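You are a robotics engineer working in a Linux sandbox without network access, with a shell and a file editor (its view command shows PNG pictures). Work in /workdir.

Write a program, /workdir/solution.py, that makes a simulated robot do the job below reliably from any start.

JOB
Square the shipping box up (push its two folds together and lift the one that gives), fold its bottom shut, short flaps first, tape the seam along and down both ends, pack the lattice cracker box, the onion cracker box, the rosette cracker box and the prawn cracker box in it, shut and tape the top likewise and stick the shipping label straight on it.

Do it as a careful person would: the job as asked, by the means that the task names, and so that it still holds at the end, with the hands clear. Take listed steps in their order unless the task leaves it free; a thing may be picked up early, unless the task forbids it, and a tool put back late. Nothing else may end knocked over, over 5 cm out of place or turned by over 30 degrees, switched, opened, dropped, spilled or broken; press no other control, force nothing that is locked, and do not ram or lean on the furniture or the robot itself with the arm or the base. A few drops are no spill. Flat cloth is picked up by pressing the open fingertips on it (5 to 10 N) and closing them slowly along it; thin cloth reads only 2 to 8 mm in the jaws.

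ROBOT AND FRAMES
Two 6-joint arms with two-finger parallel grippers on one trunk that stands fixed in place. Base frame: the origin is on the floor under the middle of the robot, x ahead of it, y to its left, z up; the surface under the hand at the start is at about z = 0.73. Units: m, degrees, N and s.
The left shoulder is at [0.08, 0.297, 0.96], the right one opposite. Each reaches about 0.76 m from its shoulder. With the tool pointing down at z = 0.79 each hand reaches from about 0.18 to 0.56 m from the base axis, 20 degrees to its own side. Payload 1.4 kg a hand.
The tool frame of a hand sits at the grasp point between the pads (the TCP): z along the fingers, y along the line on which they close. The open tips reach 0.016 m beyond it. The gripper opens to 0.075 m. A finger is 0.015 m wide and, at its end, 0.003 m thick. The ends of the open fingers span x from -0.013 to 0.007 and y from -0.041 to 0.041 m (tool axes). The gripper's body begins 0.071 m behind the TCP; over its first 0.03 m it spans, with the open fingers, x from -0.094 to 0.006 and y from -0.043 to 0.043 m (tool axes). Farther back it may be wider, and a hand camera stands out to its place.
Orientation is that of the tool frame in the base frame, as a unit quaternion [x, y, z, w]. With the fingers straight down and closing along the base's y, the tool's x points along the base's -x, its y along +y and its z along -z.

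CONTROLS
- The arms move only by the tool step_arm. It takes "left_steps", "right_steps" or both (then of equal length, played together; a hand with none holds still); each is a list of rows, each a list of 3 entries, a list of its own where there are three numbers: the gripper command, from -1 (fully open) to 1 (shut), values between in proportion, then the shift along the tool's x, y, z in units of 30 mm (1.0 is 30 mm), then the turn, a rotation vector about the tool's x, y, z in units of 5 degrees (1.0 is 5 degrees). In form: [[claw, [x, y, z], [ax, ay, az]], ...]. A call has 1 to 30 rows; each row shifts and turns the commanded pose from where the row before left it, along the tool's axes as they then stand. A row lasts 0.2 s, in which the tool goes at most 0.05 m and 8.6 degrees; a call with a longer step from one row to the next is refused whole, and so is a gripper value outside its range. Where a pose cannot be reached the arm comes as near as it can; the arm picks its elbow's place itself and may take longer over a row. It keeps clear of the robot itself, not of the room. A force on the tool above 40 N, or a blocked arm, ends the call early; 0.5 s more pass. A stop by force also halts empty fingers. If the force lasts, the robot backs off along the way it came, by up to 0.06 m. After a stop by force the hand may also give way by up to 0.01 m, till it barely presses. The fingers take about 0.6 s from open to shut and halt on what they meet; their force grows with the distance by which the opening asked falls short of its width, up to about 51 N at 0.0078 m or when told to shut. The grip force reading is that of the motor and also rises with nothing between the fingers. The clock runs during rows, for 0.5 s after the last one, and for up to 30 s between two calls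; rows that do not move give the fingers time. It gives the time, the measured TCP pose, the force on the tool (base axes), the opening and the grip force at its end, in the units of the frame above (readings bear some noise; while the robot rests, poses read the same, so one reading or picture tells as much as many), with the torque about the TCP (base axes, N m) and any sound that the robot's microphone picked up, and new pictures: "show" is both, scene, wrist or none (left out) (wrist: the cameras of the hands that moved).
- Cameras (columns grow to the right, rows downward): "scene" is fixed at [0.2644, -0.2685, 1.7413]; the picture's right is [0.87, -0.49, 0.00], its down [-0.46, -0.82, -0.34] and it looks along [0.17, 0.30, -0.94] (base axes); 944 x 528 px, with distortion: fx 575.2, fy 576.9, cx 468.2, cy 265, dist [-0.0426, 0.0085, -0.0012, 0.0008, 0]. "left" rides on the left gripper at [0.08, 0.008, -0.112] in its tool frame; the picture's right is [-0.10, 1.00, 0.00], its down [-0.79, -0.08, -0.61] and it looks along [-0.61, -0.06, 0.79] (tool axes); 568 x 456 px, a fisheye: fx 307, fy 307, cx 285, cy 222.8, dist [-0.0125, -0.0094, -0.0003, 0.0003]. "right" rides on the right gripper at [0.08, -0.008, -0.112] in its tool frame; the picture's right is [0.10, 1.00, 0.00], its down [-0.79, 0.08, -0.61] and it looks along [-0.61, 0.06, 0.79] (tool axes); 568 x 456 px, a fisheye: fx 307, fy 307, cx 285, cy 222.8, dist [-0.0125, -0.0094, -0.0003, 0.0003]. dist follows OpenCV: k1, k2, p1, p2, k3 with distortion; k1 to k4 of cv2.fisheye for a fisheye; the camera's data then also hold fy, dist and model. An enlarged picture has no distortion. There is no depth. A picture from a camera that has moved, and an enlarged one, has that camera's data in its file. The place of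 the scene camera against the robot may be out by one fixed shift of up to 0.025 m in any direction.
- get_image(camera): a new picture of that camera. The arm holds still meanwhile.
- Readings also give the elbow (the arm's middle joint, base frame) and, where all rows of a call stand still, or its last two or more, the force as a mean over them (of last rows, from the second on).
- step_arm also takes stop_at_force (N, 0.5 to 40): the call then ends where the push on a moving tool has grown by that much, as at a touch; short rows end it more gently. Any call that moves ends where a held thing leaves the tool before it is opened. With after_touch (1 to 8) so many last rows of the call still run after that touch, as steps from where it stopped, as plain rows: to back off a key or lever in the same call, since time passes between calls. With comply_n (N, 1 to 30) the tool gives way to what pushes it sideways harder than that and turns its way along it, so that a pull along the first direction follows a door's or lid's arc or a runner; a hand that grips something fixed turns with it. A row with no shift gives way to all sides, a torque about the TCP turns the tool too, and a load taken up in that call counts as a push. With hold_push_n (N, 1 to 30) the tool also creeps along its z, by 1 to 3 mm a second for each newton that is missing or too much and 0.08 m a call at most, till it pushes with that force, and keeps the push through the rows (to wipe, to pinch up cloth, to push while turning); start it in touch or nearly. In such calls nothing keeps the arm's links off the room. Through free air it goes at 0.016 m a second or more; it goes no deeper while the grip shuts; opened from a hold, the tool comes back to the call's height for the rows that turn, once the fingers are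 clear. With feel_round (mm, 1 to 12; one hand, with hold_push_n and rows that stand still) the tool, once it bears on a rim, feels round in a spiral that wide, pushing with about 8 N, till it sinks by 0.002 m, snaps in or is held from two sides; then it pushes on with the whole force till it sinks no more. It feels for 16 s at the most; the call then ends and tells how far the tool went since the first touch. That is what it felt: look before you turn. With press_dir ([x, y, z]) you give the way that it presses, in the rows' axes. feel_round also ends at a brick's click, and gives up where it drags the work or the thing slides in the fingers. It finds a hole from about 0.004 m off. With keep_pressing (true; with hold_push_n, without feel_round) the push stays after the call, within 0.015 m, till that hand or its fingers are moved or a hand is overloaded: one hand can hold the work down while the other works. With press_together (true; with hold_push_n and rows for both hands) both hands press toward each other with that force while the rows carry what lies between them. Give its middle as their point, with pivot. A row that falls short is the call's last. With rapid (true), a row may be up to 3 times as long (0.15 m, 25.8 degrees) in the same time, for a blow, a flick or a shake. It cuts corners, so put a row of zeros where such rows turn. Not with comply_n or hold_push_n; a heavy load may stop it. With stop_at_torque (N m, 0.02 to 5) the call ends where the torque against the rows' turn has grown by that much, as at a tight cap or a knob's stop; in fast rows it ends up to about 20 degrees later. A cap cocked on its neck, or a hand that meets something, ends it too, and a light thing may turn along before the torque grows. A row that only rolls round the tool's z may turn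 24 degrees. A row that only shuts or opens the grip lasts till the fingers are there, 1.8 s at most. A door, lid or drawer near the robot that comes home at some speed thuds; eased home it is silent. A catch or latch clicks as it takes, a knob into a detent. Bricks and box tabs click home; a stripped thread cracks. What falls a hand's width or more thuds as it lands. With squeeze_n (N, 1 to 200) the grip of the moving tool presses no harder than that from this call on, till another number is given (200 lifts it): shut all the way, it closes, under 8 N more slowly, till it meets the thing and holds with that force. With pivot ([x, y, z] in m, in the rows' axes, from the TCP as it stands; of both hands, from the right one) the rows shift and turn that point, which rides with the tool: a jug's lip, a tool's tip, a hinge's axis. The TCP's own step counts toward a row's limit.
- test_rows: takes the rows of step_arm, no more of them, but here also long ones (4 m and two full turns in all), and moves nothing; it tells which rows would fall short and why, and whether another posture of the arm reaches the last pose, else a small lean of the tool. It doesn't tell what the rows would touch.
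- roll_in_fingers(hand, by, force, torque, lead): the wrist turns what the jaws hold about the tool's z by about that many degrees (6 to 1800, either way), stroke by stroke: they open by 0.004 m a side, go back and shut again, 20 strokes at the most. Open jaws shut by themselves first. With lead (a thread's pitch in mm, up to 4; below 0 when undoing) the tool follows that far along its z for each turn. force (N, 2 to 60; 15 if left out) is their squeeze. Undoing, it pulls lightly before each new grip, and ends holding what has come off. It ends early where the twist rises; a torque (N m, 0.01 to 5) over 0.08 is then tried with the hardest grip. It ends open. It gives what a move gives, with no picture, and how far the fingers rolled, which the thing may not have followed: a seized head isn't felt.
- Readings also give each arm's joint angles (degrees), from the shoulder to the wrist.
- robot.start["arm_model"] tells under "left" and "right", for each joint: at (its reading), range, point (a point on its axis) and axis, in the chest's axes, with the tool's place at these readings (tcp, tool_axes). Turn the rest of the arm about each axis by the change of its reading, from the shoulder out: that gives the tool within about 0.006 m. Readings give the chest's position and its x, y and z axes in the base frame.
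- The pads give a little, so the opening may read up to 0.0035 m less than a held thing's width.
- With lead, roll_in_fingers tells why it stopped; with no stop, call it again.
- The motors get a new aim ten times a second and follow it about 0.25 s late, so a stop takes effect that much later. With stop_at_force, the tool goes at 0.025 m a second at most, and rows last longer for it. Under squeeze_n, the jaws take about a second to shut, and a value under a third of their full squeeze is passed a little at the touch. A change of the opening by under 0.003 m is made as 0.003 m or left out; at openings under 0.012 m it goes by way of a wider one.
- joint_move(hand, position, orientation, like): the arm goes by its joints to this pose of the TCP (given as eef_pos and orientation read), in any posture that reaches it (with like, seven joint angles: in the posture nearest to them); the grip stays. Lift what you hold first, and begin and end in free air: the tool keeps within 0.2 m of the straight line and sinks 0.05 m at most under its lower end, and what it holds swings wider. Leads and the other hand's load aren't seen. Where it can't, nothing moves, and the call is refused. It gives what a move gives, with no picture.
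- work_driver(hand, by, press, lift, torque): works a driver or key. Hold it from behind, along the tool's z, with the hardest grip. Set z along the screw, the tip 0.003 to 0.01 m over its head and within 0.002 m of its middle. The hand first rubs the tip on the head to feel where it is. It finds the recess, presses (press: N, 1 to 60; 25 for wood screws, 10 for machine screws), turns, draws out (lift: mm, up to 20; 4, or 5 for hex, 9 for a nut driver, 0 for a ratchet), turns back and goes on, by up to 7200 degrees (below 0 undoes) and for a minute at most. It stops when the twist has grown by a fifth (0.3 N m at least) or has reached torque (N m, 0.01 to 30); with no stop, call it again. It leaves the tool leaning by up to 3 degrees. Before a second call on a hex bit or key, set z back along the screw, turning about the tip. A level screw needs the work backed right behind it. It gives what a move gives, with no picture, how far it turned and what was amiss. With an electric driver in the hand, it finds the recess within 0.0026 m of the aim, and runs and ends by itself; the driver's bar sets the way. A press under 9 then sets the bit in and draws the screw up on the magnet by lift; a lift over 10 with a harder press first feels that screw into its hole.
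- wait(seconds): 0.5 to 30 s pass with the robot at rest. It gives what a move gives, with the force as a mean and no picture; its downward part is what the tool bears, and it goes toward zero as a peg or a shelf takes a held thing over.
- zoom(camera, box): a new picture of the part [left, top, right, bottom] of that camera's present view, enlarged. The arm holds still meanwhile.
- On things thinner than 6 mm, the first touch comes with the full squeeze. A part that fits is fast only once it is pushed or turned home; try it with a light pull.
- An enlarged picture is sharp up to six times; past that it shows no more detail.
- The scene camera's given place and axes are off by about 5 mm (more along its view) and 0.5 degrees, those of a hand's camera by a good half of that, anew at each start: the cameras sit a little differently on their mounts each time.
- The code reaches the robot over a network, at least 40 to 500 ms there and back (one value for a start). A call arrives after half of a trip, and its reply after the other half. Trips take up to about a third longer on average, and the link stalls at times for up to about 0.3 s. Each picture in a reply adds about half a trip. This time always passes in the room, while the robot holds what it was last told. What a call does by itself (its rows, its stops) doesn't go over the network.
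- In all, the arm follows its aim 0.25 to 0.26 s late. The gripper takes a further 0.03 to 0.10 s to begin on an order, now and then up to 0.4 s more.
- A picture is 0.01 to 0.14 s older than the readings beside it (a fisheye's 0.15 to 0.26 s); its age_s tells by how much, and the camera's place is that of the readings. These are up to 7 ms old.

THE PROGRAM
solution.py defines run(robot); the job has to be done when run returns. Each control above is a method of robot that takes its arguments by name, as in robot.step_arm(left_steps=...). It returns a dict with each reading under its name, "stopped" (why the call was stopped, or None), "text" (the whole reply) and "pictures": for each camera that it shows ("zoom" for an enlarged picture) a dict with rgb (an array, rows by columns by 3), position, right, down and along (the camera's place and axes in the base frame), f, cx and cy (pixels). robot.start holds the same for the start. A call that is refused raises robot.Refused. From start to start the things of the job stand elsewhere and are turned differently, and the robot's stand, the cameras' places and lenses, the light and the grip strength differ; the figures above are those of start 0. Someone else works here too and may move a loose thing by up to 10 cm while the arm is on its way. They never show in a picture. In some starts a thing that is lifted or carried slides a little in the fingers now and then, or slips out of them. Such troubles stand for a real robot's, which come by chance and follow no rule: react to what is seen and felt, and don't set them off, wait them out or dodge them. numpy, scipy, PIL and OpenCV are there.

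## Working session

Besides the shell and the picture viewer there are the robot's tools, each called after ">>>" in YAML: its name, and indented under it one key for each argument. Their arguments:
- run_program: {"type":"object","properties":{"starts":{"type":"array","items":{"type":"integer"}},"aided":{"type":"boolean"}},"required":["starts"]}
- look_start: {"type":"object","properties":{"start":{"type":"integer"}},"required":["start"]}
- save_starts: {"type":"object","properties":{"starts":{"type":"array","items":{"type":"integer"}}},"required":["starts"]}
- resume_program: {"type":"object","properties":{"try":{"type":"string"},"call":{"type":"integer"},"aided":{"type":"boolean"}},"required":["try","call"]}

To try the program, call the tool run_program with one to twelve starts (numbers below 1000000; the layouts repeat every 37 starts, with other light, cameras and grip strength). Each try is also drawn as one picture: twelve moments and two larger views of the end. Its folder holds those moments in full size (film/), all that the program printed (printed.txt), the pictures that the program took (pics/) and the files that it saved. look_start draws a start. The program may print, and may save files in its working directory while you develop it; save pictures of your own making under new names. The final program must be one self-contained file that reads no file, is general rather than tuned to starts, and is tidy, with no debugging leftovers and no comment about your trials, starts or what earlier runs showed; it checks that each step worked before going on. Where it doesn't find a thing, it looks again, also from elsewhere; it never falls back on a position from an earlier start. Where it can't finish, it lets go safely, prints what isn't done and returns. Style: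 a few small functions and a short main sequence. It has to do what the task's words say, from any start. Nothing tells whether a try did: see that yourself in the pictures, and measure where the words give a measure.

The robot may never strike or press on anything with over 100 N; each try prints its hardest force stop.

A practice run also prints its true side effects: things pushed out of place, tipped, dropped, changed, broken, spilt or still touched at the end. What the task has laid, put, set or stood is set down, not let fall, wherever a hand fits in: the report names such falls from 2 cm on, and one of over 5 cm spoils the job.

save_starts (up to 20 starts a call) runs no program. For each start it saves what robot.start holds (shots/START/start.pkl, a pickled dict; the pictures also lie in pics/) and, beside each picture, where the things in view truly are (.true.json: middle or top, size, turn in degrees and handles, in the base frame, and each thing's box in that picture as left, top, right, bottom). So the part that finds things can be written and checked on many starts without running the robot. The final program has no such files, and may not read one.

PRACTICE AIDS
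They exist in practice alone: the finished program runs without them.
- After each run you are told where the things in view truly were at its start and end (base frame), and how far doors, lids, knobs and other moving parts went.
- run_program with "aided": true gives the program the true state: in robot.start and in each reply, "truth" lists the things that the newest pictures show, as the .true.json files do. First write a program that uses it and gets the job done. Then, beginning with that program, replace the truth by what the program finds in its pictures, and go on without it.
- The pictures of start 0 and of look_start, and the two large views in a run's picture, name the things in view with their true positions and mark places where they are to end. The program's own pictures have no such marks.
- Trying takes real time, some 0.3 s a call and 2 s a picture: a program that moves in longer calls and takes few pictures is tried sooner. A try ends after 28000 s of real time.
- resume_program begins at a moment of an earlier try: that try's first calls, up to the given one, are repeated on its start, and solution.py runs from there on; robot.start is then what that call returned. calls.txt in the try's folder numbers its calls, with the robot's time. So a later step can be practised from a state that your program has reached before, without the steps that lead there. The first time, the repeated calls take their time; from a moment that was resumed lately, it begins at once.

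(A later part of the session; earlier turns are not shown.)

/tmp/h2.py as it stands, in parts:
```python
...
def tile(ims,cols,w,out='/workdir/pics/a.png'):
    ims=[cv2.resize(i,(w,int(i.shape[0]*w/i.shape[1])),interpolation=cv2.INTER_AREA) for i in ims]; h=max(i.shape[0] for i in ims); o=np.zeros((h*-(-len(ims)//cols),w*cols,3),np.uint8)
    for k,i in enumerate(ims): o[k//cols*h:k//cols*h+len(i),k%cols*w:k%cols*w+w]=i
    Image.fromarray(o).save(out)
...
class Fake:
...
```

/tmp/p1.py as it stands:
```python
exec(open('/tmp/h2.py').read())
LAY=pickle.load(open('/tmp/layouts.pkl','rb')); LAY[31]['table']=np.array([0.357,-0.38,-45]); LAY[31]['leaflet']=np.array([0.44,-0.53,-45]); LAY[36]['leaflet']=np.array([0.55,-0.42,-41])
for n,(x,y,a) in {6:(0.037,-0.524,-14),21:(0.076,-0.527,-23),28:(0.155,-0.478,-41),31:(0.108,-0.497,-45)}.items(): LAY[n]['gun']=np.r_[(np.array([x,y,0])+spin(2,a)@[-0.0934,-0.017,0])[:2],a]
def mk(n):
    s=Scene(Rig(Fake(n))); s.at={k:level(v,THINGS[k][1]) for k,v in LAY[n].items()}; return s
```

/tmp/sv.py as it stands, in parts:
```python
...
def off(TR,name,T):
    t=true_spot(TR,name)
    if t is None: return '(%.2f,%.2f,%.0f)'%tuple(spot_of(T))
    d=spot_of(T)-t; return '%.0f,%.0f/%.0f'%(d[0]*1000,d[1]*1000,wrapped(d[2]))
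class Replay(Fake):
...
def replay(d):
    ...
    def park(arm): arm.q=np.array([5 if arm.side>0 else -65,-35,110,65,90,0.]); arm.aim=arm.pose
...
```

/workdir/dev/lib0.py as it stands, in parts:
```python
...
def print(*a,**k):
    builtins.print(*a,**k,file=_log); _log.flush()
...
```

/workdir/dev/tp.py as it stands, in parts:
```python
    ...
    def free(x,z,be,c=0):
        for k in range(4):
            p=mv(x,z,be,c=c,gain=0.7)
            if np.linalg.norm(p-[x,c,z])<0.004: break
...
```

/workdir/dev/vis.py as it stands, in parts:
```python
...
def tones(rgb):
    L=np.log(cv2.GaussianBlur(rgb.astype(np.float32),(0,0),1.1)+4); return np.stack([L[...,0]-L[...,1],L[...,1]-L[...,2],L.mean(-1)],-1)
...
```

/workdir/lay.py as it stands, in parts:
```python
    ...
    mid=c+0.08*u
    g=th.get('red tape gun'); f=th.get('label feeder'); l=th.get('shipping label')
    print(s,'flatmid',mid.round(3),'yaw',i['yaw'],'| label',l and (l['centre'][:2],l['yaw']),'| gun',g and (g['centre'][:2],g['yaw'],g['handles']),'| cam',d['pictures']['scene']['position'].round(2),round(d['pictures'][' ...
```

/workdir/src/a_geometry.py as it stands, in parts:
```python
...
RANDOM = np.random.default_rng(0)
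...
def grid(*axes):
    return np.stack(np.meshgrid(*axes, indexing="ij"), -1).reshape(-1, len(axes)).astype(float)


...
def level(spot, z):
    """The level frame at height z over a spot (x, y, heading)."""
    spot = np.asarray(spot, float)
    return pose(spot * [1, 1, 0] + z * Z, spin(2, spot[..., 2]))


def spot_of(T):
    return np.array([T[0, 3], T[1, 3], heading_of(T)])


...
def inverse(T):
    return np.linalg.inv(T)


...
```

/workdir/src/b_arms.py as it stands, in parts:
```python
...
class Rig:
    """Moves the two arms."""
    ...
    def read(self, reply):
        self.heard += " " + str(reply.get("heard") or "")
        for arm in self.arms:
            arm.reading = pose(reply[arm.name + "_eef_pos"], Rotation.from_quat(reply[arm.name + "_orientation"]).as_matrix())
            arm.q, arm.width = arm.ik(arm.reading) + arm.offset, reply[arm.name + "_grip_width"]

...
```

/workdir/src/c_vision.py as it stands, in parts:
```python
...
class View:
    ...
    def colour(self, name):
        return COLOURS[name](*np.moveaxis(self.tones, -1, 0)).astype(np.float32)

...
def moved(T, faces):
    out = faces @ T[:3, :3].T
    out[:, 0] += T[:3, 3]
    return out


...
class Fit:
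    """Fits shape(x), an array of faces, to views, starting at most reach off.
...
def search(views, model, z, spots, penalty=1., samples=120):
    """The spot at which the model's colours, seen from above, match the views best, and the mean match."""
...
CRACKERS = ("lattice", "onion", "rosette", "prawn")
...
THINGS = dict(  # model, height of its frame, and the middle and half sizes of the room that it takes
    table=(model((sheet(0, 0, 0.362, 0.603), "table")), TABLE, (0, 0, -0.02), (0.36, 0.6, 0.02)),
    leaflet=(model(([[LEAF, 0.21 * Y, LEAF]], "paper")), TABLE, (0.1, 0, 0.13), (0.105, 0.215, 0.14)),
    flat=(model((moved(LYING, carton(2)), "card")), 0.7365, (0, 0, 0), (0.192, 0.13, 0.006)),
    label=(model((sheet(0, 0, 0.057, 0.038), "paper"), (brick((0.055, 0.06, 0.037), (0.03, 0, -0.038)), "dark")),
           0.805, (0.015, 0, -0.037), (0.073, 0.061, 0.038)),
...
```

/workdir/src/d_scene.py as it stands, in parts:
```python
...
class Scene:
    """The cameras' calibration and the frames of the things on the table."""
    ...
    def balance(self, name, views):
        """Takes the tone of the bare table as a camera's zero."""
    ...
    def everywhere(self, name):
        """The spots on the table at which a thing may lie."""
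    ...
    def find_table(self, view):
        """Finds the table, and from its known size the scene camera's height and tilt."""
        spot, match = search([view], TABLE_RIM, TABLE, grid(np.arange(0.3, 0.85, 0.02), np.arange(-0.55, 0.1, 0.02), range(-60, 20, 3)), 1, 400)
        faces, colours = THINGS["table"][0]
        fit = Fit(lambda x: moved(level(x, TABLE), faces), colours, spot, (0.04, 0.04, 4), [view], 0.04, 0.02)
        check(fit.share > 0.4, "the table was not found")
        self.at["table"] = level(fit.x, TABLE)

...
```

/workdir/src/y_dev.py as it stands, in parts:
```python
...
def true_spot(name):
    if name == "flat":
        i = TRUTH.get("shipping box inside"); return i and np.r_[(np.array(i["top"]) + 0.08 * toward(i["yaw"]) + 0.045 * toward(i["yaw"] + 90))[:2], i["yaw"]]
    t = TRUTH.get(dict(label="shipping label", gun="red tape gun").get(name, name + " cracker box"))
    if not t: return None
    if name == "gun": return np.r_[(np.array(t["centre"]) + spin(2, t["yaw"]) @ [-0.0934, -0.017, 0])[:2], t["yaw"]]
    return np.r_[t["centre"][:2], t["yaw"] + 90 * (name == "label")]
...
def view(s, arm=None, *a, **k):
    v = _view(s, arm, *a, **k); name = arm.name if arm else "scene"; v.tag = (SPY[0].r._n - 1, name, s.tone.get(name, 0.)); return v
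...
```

View /workdir/pics/a.png

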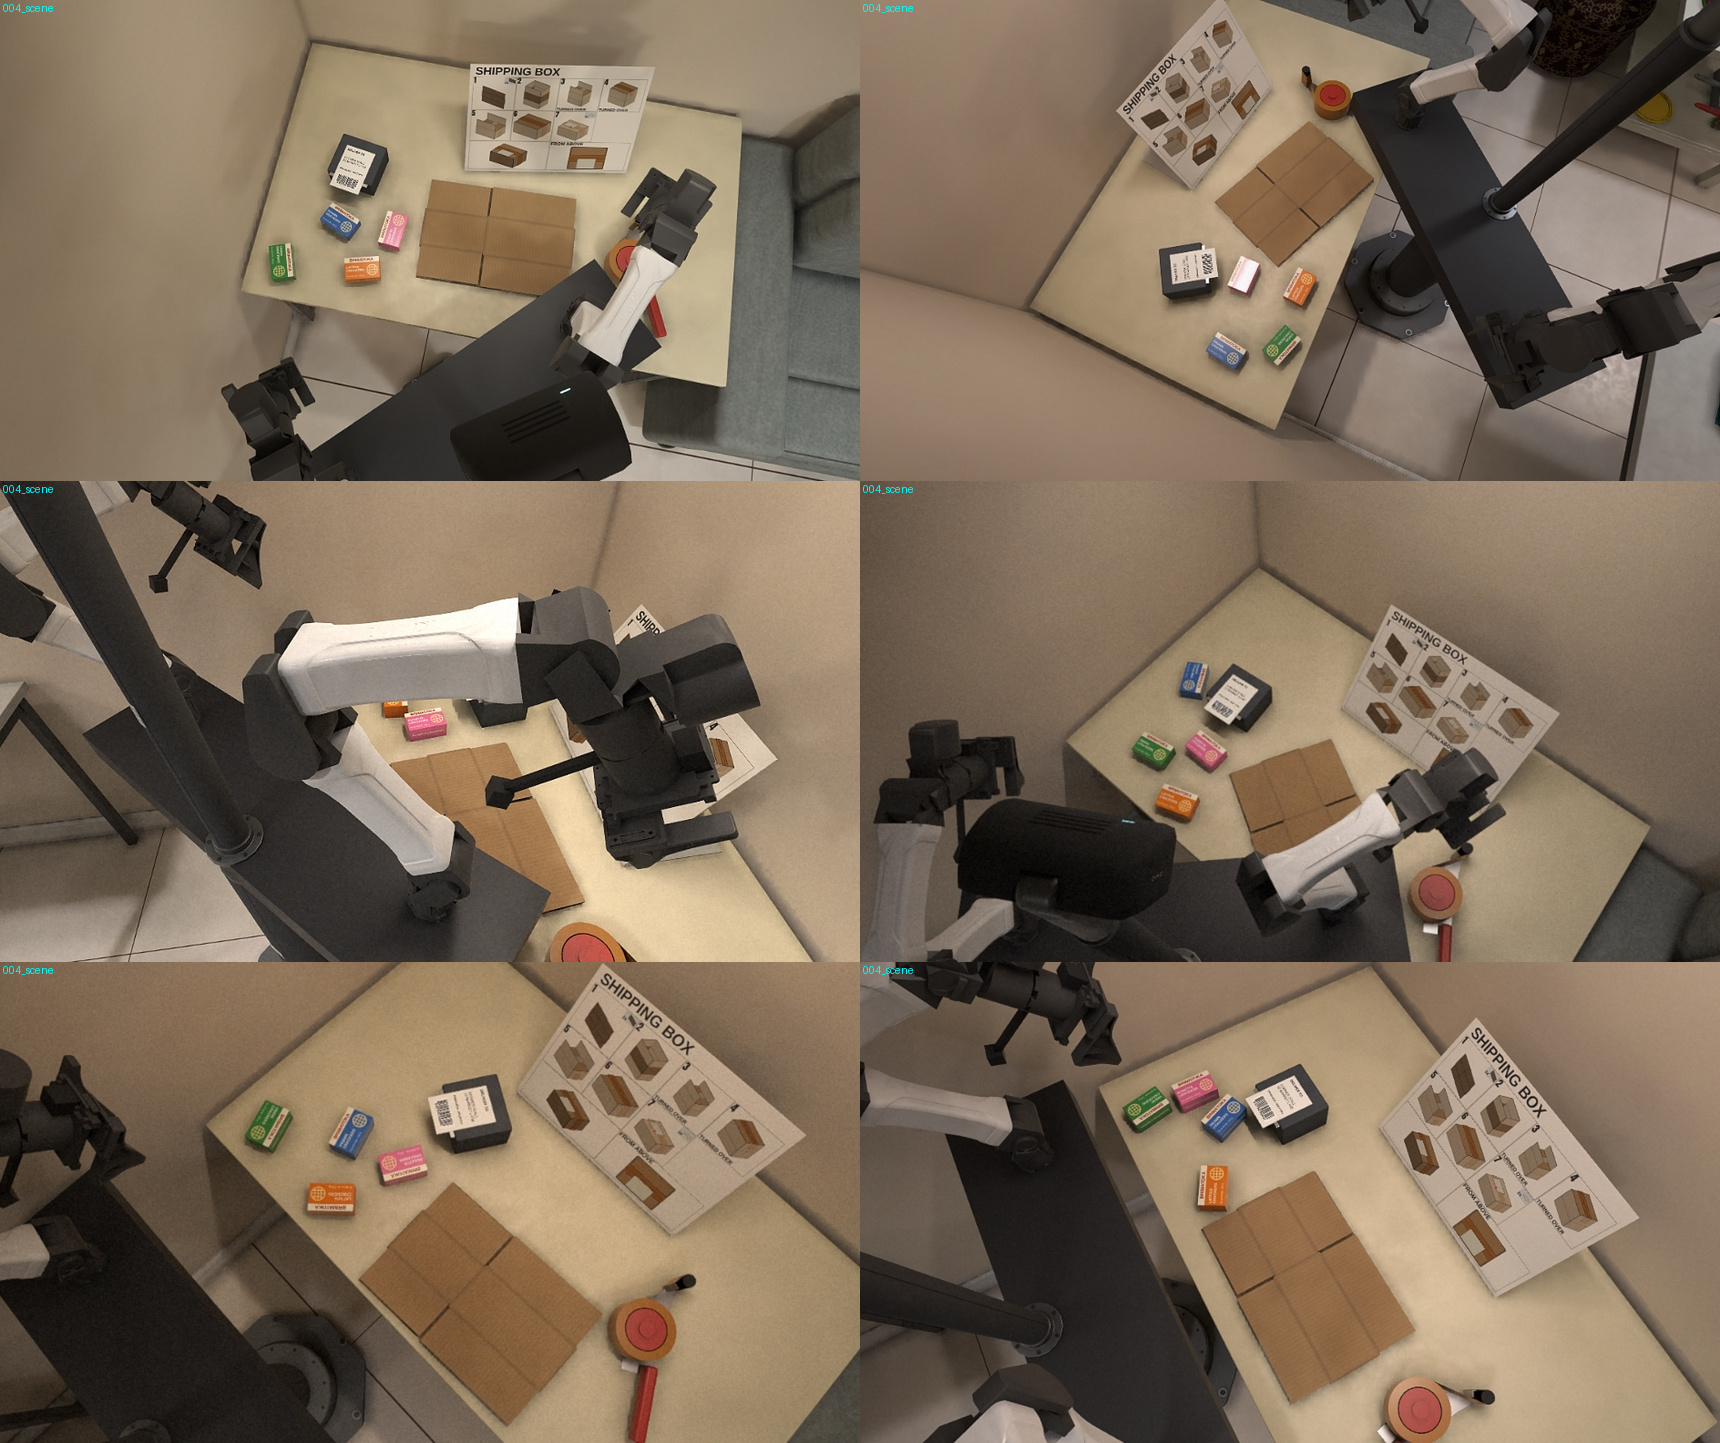

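```bash
cd /tmp; cat > g3.py <<'E'
exec(open('/tmp/sv.py').read())
ims=[]
for d in ('087_start29','087_start0','085_start6','085_start28'):
    s=replay(d)
    for a in s.rig.arms: s.park(a)
    v=s.view(); s.balance('scene',[v]); s.find_table(v); print(d,s.tone['scene'])
    for name in ('lattice','label','gun','onion','rosette','prawn'):
        (faces,colours),z=THINGS[name][:2]
        spot,m0=search([v],(faces,colours),z,s.everywhere(name)); near=grid(*[np.linspace(-1,1,7)]*3)*[0.018,0.018,15]
        spot,m=search([v],(faces,colours),z,spot+np.vstack([near,near+[0,0,180*(name in CRACKERS)]]))
        fit=Fit(lambda x: moved(level(x,z),faces),colours,spot,(0.02,0.02,15),[v],0.012,0.008)
        print('  ',name,off(s.TR,name,level(spot,z)),'m %.2f %.2f'%(m0,m),off(s.TR,name,level(fit.x,z)),'share %.2f sd %.1f'%(fit.share,fit.covariance[2,2]**.5))
    ims+=[(np.dstack([v.colour('lattice'),v.colour('paper'),v.colour('dark')])*v.free[...,None]*255).astype(np.uint8)]
tile(ims,2,760)
E
python3 g3.py
```

```text
087_start29 [0.156 0.259 4.97 ]
   lattice 463,289/36 m 0.00 0.01 457,290/39 share 0.22 sd 10.9
   label 0,-29/-19 m 0.29 0.23 0,-20/-4 share 0.55 sd 1.1
   gun (0.69,-0.58,86) m 0.35 0.30 (0.68,-0.58,83) share 0.51 sd 1.9
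   onion 1,-17/3 m 0.46 0.41 2,-15/-0 share 0.82 sd 1.4
   rosette -6,-12/10 m 0.32 0.50 -4,-15/0 share 0.86 sd 1.5
   prawn 6,-12/2 m 0.19 0.31 5,-9/0 share 0.74 sd 1.7
087_start0 [0.131 0.203 5.151]
   lattice 4,25/4 m 0.32 0.42 3,28/0 share 0.78 sd 1.5
   label 5,21/-3 m 0.42 0.36 6,20/-1 share 0.88 sd 0.9
   gun (0.50,-0.52,147) m 0.01 0.02 (0.51,-0.51,150) share 0.41 sd 5.3
   onion -6,24/3 m 0.50 0.42 1,24/-0 share 0.86 sd 1.6
   rosette 11,19/-7 m 0.57 0.58 9,25/-0 share 0.88 sd 1.6
   prawn 14,15/-20 m 0.50 0.36 10,26/-2 share 0.76 sd 1.7
085_start6 [0.124 0.22  4.995]
   lattice -30,-3/7 m 0.33 0.45 -22,1/-0 share 0.83 sd 1.6
   label -518,-51/147 m 0.30 0.32 -510,-57/152 share 0.03 sd 2.7
   gun (-0.11,-0.49,137) m 0.01 0.01 (-0.11,-0.50,149) share 0.53 sd 8.6
   onion -30,-8/6 m 0.60 0.67 -25,-2/-0 share 0.70 sd 1.7
   rosette -28,-6/2 m 0.60 0.78 -23,-1/-0 share 0.88 sd 1.5
   prawn -29,5/10 m 0.40 0.54 -22,5/1 share 0.62 sd 1.8
085_start28 [0.128 0.195 5.082]
   lattice -307,-465/149 m 0.36 0.33 -304,-464/137 share 0.25 sd 4.9
   label -7,-11/2 m 0.29 0.35 -9,-15/3 share 0.87 sd 1.0
   gun 41,24/-31 m 0.62 0.51 47,30/-38 share 0.86 sd 2.0
   onion -6,-13/3 m 0.47 0.50 -9,-15/0 share 0.71 sd 2.0
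   rosette -738,-374/-49 m 0.00 0.00 -738,-374/-49 share 0.00 sd 15.0
   prawn -15,-3/2 m 0.08 0.19 -10,-12/-0 share 0.79 sd 1.8
```

View /workdir/pics/a.png

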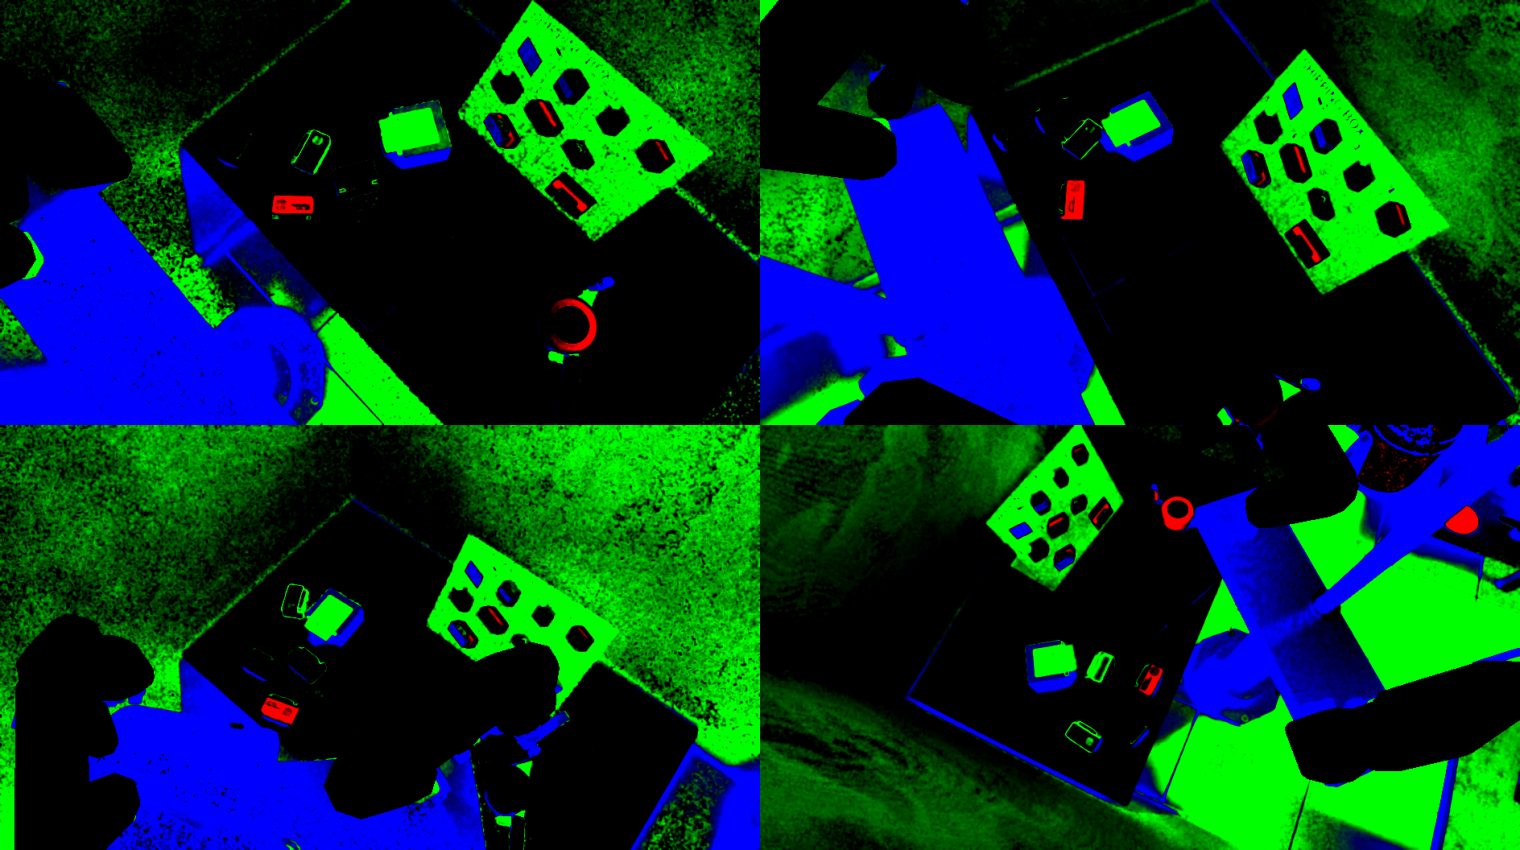

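```bash
cd /tmp; cat > g4.py <<'E'
exec(open('/tmp/h2.py').read())
S={}
for n in range(37):
    s=Scene(Rig(Fake(n)))
    for cam,arm in(('scene',None),('left',s.rig.left),('right',s.rig.right)):
        v=s.view(arm)
        try: s.balance(cam,[v])
        except Trouble: continue
        t=json.load(open(glob.glob(f'/workdir/shots/{n}/pics/*{cam}.true.json')[0])); t=t if isinstance(t,list) else t['things']
        for x in t:
            nm=x['name']
            if not('cracker' in nm or nm in('red tape gun','shipping label','label feeder','shipping box')) or 'box' not in x: continue
            l,u,r,d=np.array(x['box']).astype(int); w,h=r-l,d-u
            if w<15 or h<15: continue
            k=8 if 'gun' in nm or 'feeder' in nm else 4
            P=v.tones[max(u+h//k,0):d-h//k,max(l+w//k,0):r-w//k]; F=v.free[max(u+h//k,0):d-h//k,max(l+w//k,0):r-w//k]>0.5
            if F.size==0 or F.mean()<0.7: continue
            P=P[F]; S.setdefault(nm[:10],[]).append((n,cam,P[RANDOM.choice(len(P),400)]))
pickle.dump(S,open('tones.pkl','wb'))
im=np.full((900,1200,3),255,np.uint8); col={'lattice cr':(255,128,0),'onion crac':(0,160,0),'rosette cr':(255,0,200),'prawn crac':(0,0,255),'red tape g':(200,0,0),'shipping l':(0,200,200),'label feed':(0,0,0),'shipping b':(120,80,0)}
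ims=[]
for nm,L in S.items():
    im=np.full((500,500,3),255,np.uint8)
    for g in np.arange(-1.5,1.6,0.5): cv2.line(im,(int(250+160*g),0),(int(250+160*g),500),(200,200,200) if g else (0,0,0)); cv2.line(im,(0,int(250-160*g)),(500,int(250-160*g)),(200,200,200) if g else (0,0,0))
    for n,cam,P in L:
        for a,b,vv in P[:200]:
            if vv>-1.3: im[int(np.clip(250-160*b,0,499)),int(np.clip(250+160*a,0,499))]=(220,0,0) if cam=='scene' else (0,0,220)
    cv2.putText(im,f'{nm} {len(L)}',(5,20),0,0.7,(0,0,0),2); ims.append(im)
tile(ims,4,420)
E
python3 g4.py
```

```text
(no output)
```

View /workdir/pics/a.png

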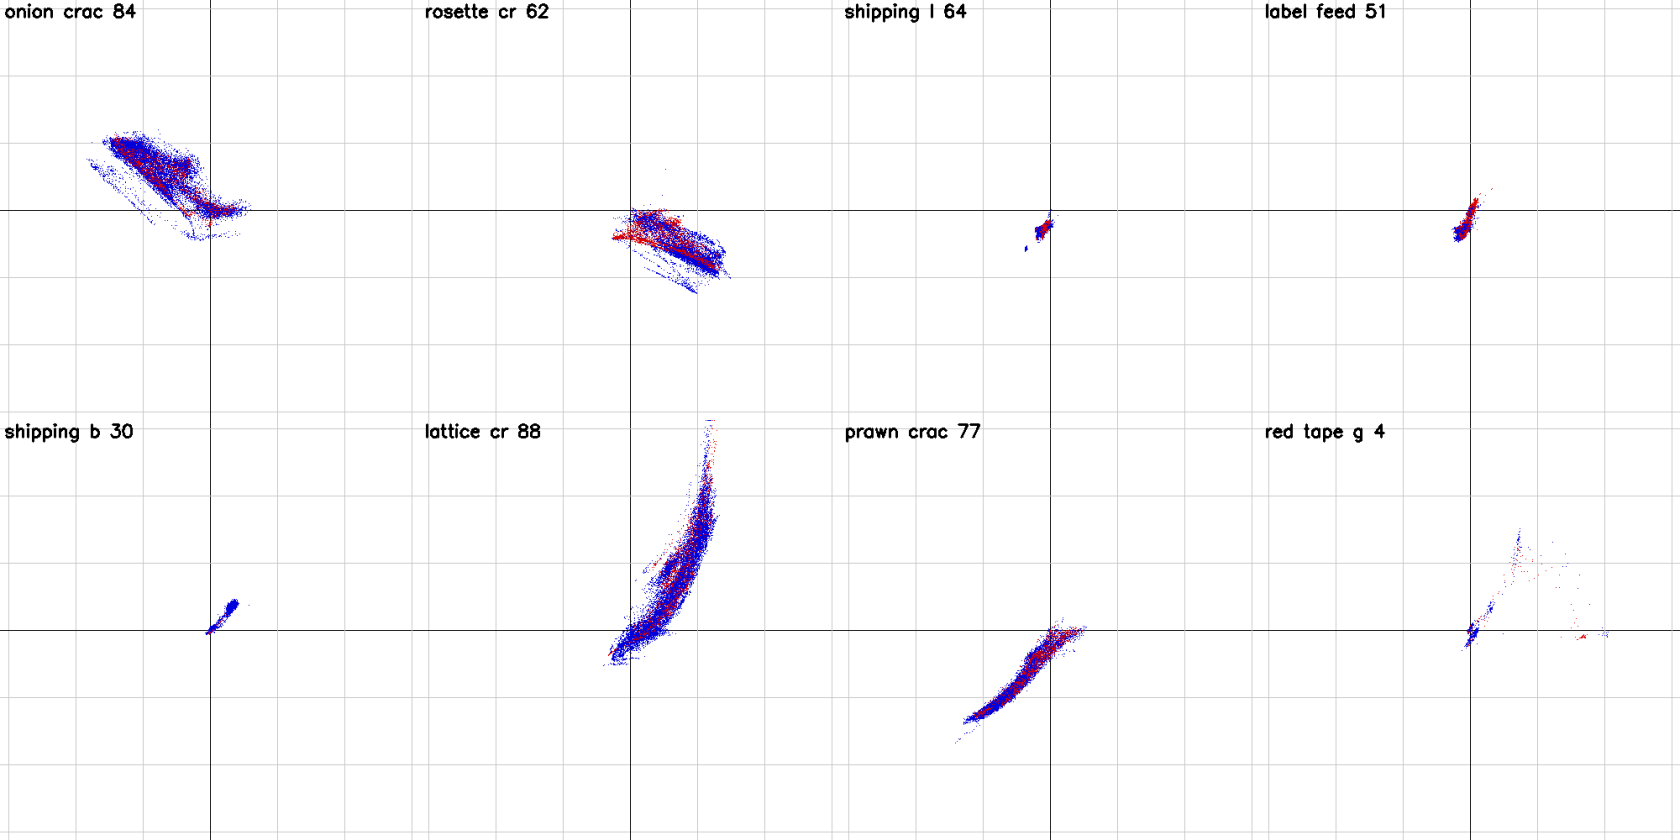

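```bash
cd /workdir; cp -r src /tmp/src_c12; python3 - <<'E'
exec(open('/tmp/p1.py').read())
for n in range(37):
    L=LAY[n]; T=level(L['table'],0.73); r=lambda k: spot_of(inverse(T)@level(L[k],0.73)) if k in L else np.full(3,np.nan)
    print(n,'tab %.2f %.2f %3.0f |'%tuple(L['table']),' | '.join('%s %5.2f %5.2f %4.0f'%(k[:3],*r(k)) for k in('flat','label','gun','leaflet')),'|',' '.join('%.2f,%.2f'%tuple(r(k)[:2]) for k in CRACKERS))
E
```

```text
0 tab 0.57 -0.12  -0 | fla -0.17  0.00  -90 | lab -0.05  0.33    0 | gun -0.27 -0.36  -26 | lea  0.14  0.00   -0 | -0.24,0.25 -0.29,0.48 -0.18,0.47 -0.15,0.38
1 tab 0.57 -0.12  -0 | fla -0.22 -0.04  -70 | lab -0.06  0.28    2 | gun -0.23 -0.34   20 | lea  0.11  0.02   -4 | -0.30,0.32 -0.26,0.50 -0.17,0.25 -0.01,0.43
2 tab 0.67 -0.18  -0 | fla -0.17  0.01  -90 | lab -0.05  0.34    0 | gun -0.23 -0.35   12 | lea  0.14  0.01   -0 | -0.28,0.28 -0.31,0.44 -0.14,0.27 -0.19,0.50
3 tab 0.67 -0.12   0 | fla -0.15 -0.00  -70 | lab -0.02  0.37  -17 | gun -0.19 -0.36   -0 | lea  0.05 -0.01    5 | -0.28,0.31 -0.28,0.49 -0.16,0.27 -0.15,0.39
4 tab 0.67 -0.12   0 | fla -0.24 -0.01  -75 | lab -0.02  0.27   24 | gun -0.79 -0.74 -109 | lea  0.17  0.11    0 | -0.24,0.29 -0.22,0.51 -0.13,0.26 -0.06,0.43
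5 tab 0.72 -0.17  -0 | fla -0.23  0.01  -72 | lab -0.05  0.39   26 | gun -0.16 -0.35   11 | lea  0.12  0.02   -7 | -0.30,0.27 -0.27,0.42 -0.17,0.27 -0.25,0.52
6 tab 0.36 -0.38 -45 | fla -0.15  0.00 -119 | lab -0.04  0.33    5 | gun -0.20 -0.39   31 | lea  0.15 -0.07   -1 | -0.30,0.27 -0.24,0.40 -0.16,0.31 -0.04,0.47
7 tab 0.57 -0.07   0 | fla -0.15 -0.04 -126 | lab -0.02  0.27  -10 | gun -0.07 -0.36 -109 | lea  0.13  0.05    2 | -0.29,0.24 -0.29,0.38 -0.14,0.25 -0.16,0.38
8 tab 0.67 -0.17   0 | fla -0.15 -0.01  -61 | lab -0.05  0.33   -1 | gun -0.12 -0.43   33 | lea  0.12  0.02   -3 | -0.29,0.27 -0.26,0.40 -0.18,0.26 -0.15,0.38
9 tab 0.49 -0.31 -45 | fla -0.09  0.00  -63 | lab -0.02  0.34   12 | gun -0.15 -0.33   23 | lea  0.15  0.02   -3 | -0.19,0.27 -0.30,0.52 -0.21,0.38 -0.12,0.48
10 tab 0.57 -0.17   0 | fla -0.22 -0.04  -78 | lab -0.01  0.25   23 | gun -0.21 -0.40   46 | lea  0.05 -0.09   -5 | -0.30,0.24 -0.31,0.46 -0.17,0.40 -0.19,0.27
11 tab 0.62 -0.17   0 | fla -0.17 -0.07  -75 | lab -0.01  0.36   10 | gun -0.74 -0.70 -109 | lea  0.10  0.02   -1 | -0.28,0.29 -0.28,0.43 -0.13,0.25 -0.17,0.39
12 tab 0.62 -0.12   0 | fla -0.11  0.03    3 | lab  0.03  0.25    2 | gun -0.15 -0.33   34 | lea  0.11 -0.06    4 | -0.30,0.22 -0.30,0.39 -0.11,0.23 -0.07,0.41
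13 tab 0.67 -0.17  -0 | fla -0.17  0.00  -90 | lab -0.05  0.33    0 | gun -0.78 -0.70 -109 | lea  0.14 -0.00   -0 | -0.33,0.25 -0.25,0.44 -0.17,0.27 -0.17,0.49
14 tab 0.67 -0.12   0 | fla -0.19  0.02  -87 | lab -0.01  0.25  -10 | gun -0.22 -0.40   15 | lea  0.10 -0.08    3 | -0.22,0.39 -0.22,0.50 -0.16,0.28 -0.12,0.51
15 tab 0.67 -0.08   0 | fla -0.19 -0.01  -88 | lab -0.03  0.31  -20 | gun -0.25 -0.31    4 | lea  0.11 -0.10   -1 | -0.29,0.26 -0.18,0.42 -0.18,0.30 -0.06,0.48
16 tab 0.57 -0.12   0 | fla -0.17 -0.03 -100 | lab -0.00  0.31   -3 | gun -0.12 -0.35    2 | lea  0.05 -0.03   10 | -0.31,0.25 -0.23,0.36 -0.17,0.26 -0.22,0.52
17 tab 0.67 -0.17  -0 | fla -0.17  0.00  -90 | lab -0.05  0.33    0 | gun -0.23 -0.35   12 | lea  0.14  0.00    0 | -0.15,0.26 -0.28,0.35 -0.08,0.45 -0.30,0.24
18 tab 0.49 -0.31 -45 | fla -0.17 -0.03  -60 | lab -0.02  0.32   37 | gun -0.21 -0.34   11 | lea  0.14  0.10    6 | -0.15,0.36 -0.25,0.41 -0.18,0.25 -0.22,0.53
19 tab 0.57 -0.17  -0 | fla -0.17 -0.03  -81 | lab -0.08  0.37   19 | gun -0.27 -0.36  -73 | lea  0.10  0.11    3 | -0.29,0.25 -0.28,0.41 -0.17,0.24 -0.19,0.38
20 tab 0.62 -0.17   0 | fla -0.17  0.00  -90 | lab -0.05  0.33   -0 | gun -0.74 -0.69 -109 | lea  0.14  0.00   -0 | -0.28,0.32 -0.28,0.49 -0.18,0.33 -0.13,0.47
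21 tab 0.43 -0.38 -45 | fla -0.10 -0.00  -88 | lab -0.02  0.38   -9 | gun -0.22 -0.40   22 | lea  0.11 -0.09    8 | -0.25,0.31 -0.28,0.51 -0.14,0.26 -0.14,0.39
22 tab 0.50 -0.31 -45 | fla -0.15  0.00  -65 | lab -0.02  0.30   -3 | gun -0.25 -0.27    0 | lea  0.17  0.04   -1 | -0.29,0.27 -0.29,0.51 -0.16,0.32 -0.15,0.44
23 tab 0.43 -0.38 -45 | fla -0.17 -0.00  -90 | lab -0.05  0.33    0 | gun -0.15 -0.31   37 | lea  0.14  0.00   -0 | -0.32,0.29 -0.29,0.46 -0.18,0.26 -0.17,0.45
24 tab 0.62 -0.12   0 | fla -0.18 -0.03  -87 | lab -0.05  0.29   -0 | gun -0.28 -0.34  -37 | lea  0.10 -0.13   16 | -0.32,0.29 -0.28,0.43 -0.15,0.27 -0.17,0.42
25 tab 0.72 -0.12   0 | fla -0.24 -0.04  -96 | lab -0.06  0.40   36 | gun -0.12 -0.36   10 | lea  0.04  0.08   -6 | -0.28,0.32 -0.29,0.50 -0.11,0.26 -0.17,0.40
26 tab 0.62 -0.17   0 | fla -0.11  0.02  -98 | lab -0.05  0.33   -0 | gun -0.23 -0.35   13 | lea  0.14  0.00   -0 | -0.31,0.27 -0.17,0.35 -0.17,0.26 -0.18,0.46
27 tab 0.62 -0.12   0 | fla -0.21 -0.03 -100 | lab -0.03  0.26   11 | gun -0.16 -0.37   14 | lea  0.11 -0.05   -1 | -0.26,0.26 -0.31,0.49 -0.13,0.33 -0.18,0.45
28 tab 0.49 -0.38 -45 | fla -0.15  0.01 -112 | lab -0.01  0.33   34 | gun -0.26 -0.33    4 | lea  0.11 -0.08   -9 | -0.28,0.26 -0.29,0.41 -0.13,0.29 -0.17,0.48
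29 tab 0.72 -0.17   0 | fla -0.21 -0.03  -88 | lab  0.01  0.24  -32 | gun -0.14 -0.36   34 | lea  0.16  0.00   -0 | -0.28,0.30 -0.27,0.50 -0.14,0.25 -0.16,0.37
30 tab 0.67 -0.12   0 | fla -0.17  0.02  -73 | lab  0.00  0.27   20 | gun -0.22 -0.42   28 | lea  0.10 -0.08   -8 | -0.25,0.32 -0.17,0.43 -0.00,0.42 -0.13,0.28
31 tab 0.36 -0.38 -45 | fla -0.15  0.03  -86 | lab -0.06  0.34    5 | gun -0.19 -0.28    0 | lea  0.16 -0.05    0 | -0.26,0.39 -0.35,0.49 -0.21,0.29 -0.18,0.54
32 tab 0.62 -0.12   0 | fla -0.17  0.00  -90 | lab -0.05  0.33   -0 | gun -0.20 -0.40   42 | lea  0.14  0.00   -0 | -0.30,0.25 -0.25,0.48 -0.16,0.30 -0.15,0.43
33 tab 0.67 -0.12   0 | fla -0.20 -0.04 -106 | lab -0.07  0.43    3 | gun -0.18 -0.32   18 | lea  0.12  0.07    5 | -0.31,0.39 -0.20,0.41 -0.11,0.27 -0.22,0.50
34 tab 0.49 -0.38 -45 | fla -0.14  0.01 -106 | lab -0.02  0.36   -3 | gun -0.23 -0.38   31 | lea  0.09 -0.11    3 | -0.30,0.29 -0.27,0.43 -0.17,0.30 -0.14,0.41
35 tab 0.62 -0.17  -0 | fla -0.11 -0.00 -124 | lab -0.00  0.27    5 | gun -0.13 -0.33    4 | lea  0.14  0.01    5 | -0.26,0.28 -0.29,0.39 -0.09,0.29 -0.11,0.44
36 tab 0.42 -0.31 -45 | fla -0.16 -0.04 -103 | lab -0.03  0.39    3 | gun -0.07 -0.40   56 | lea  0.17  0.01    4 | -0.30,0.30 -0.16,0.49 -0.19,0.23 -0.13,0.37
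```

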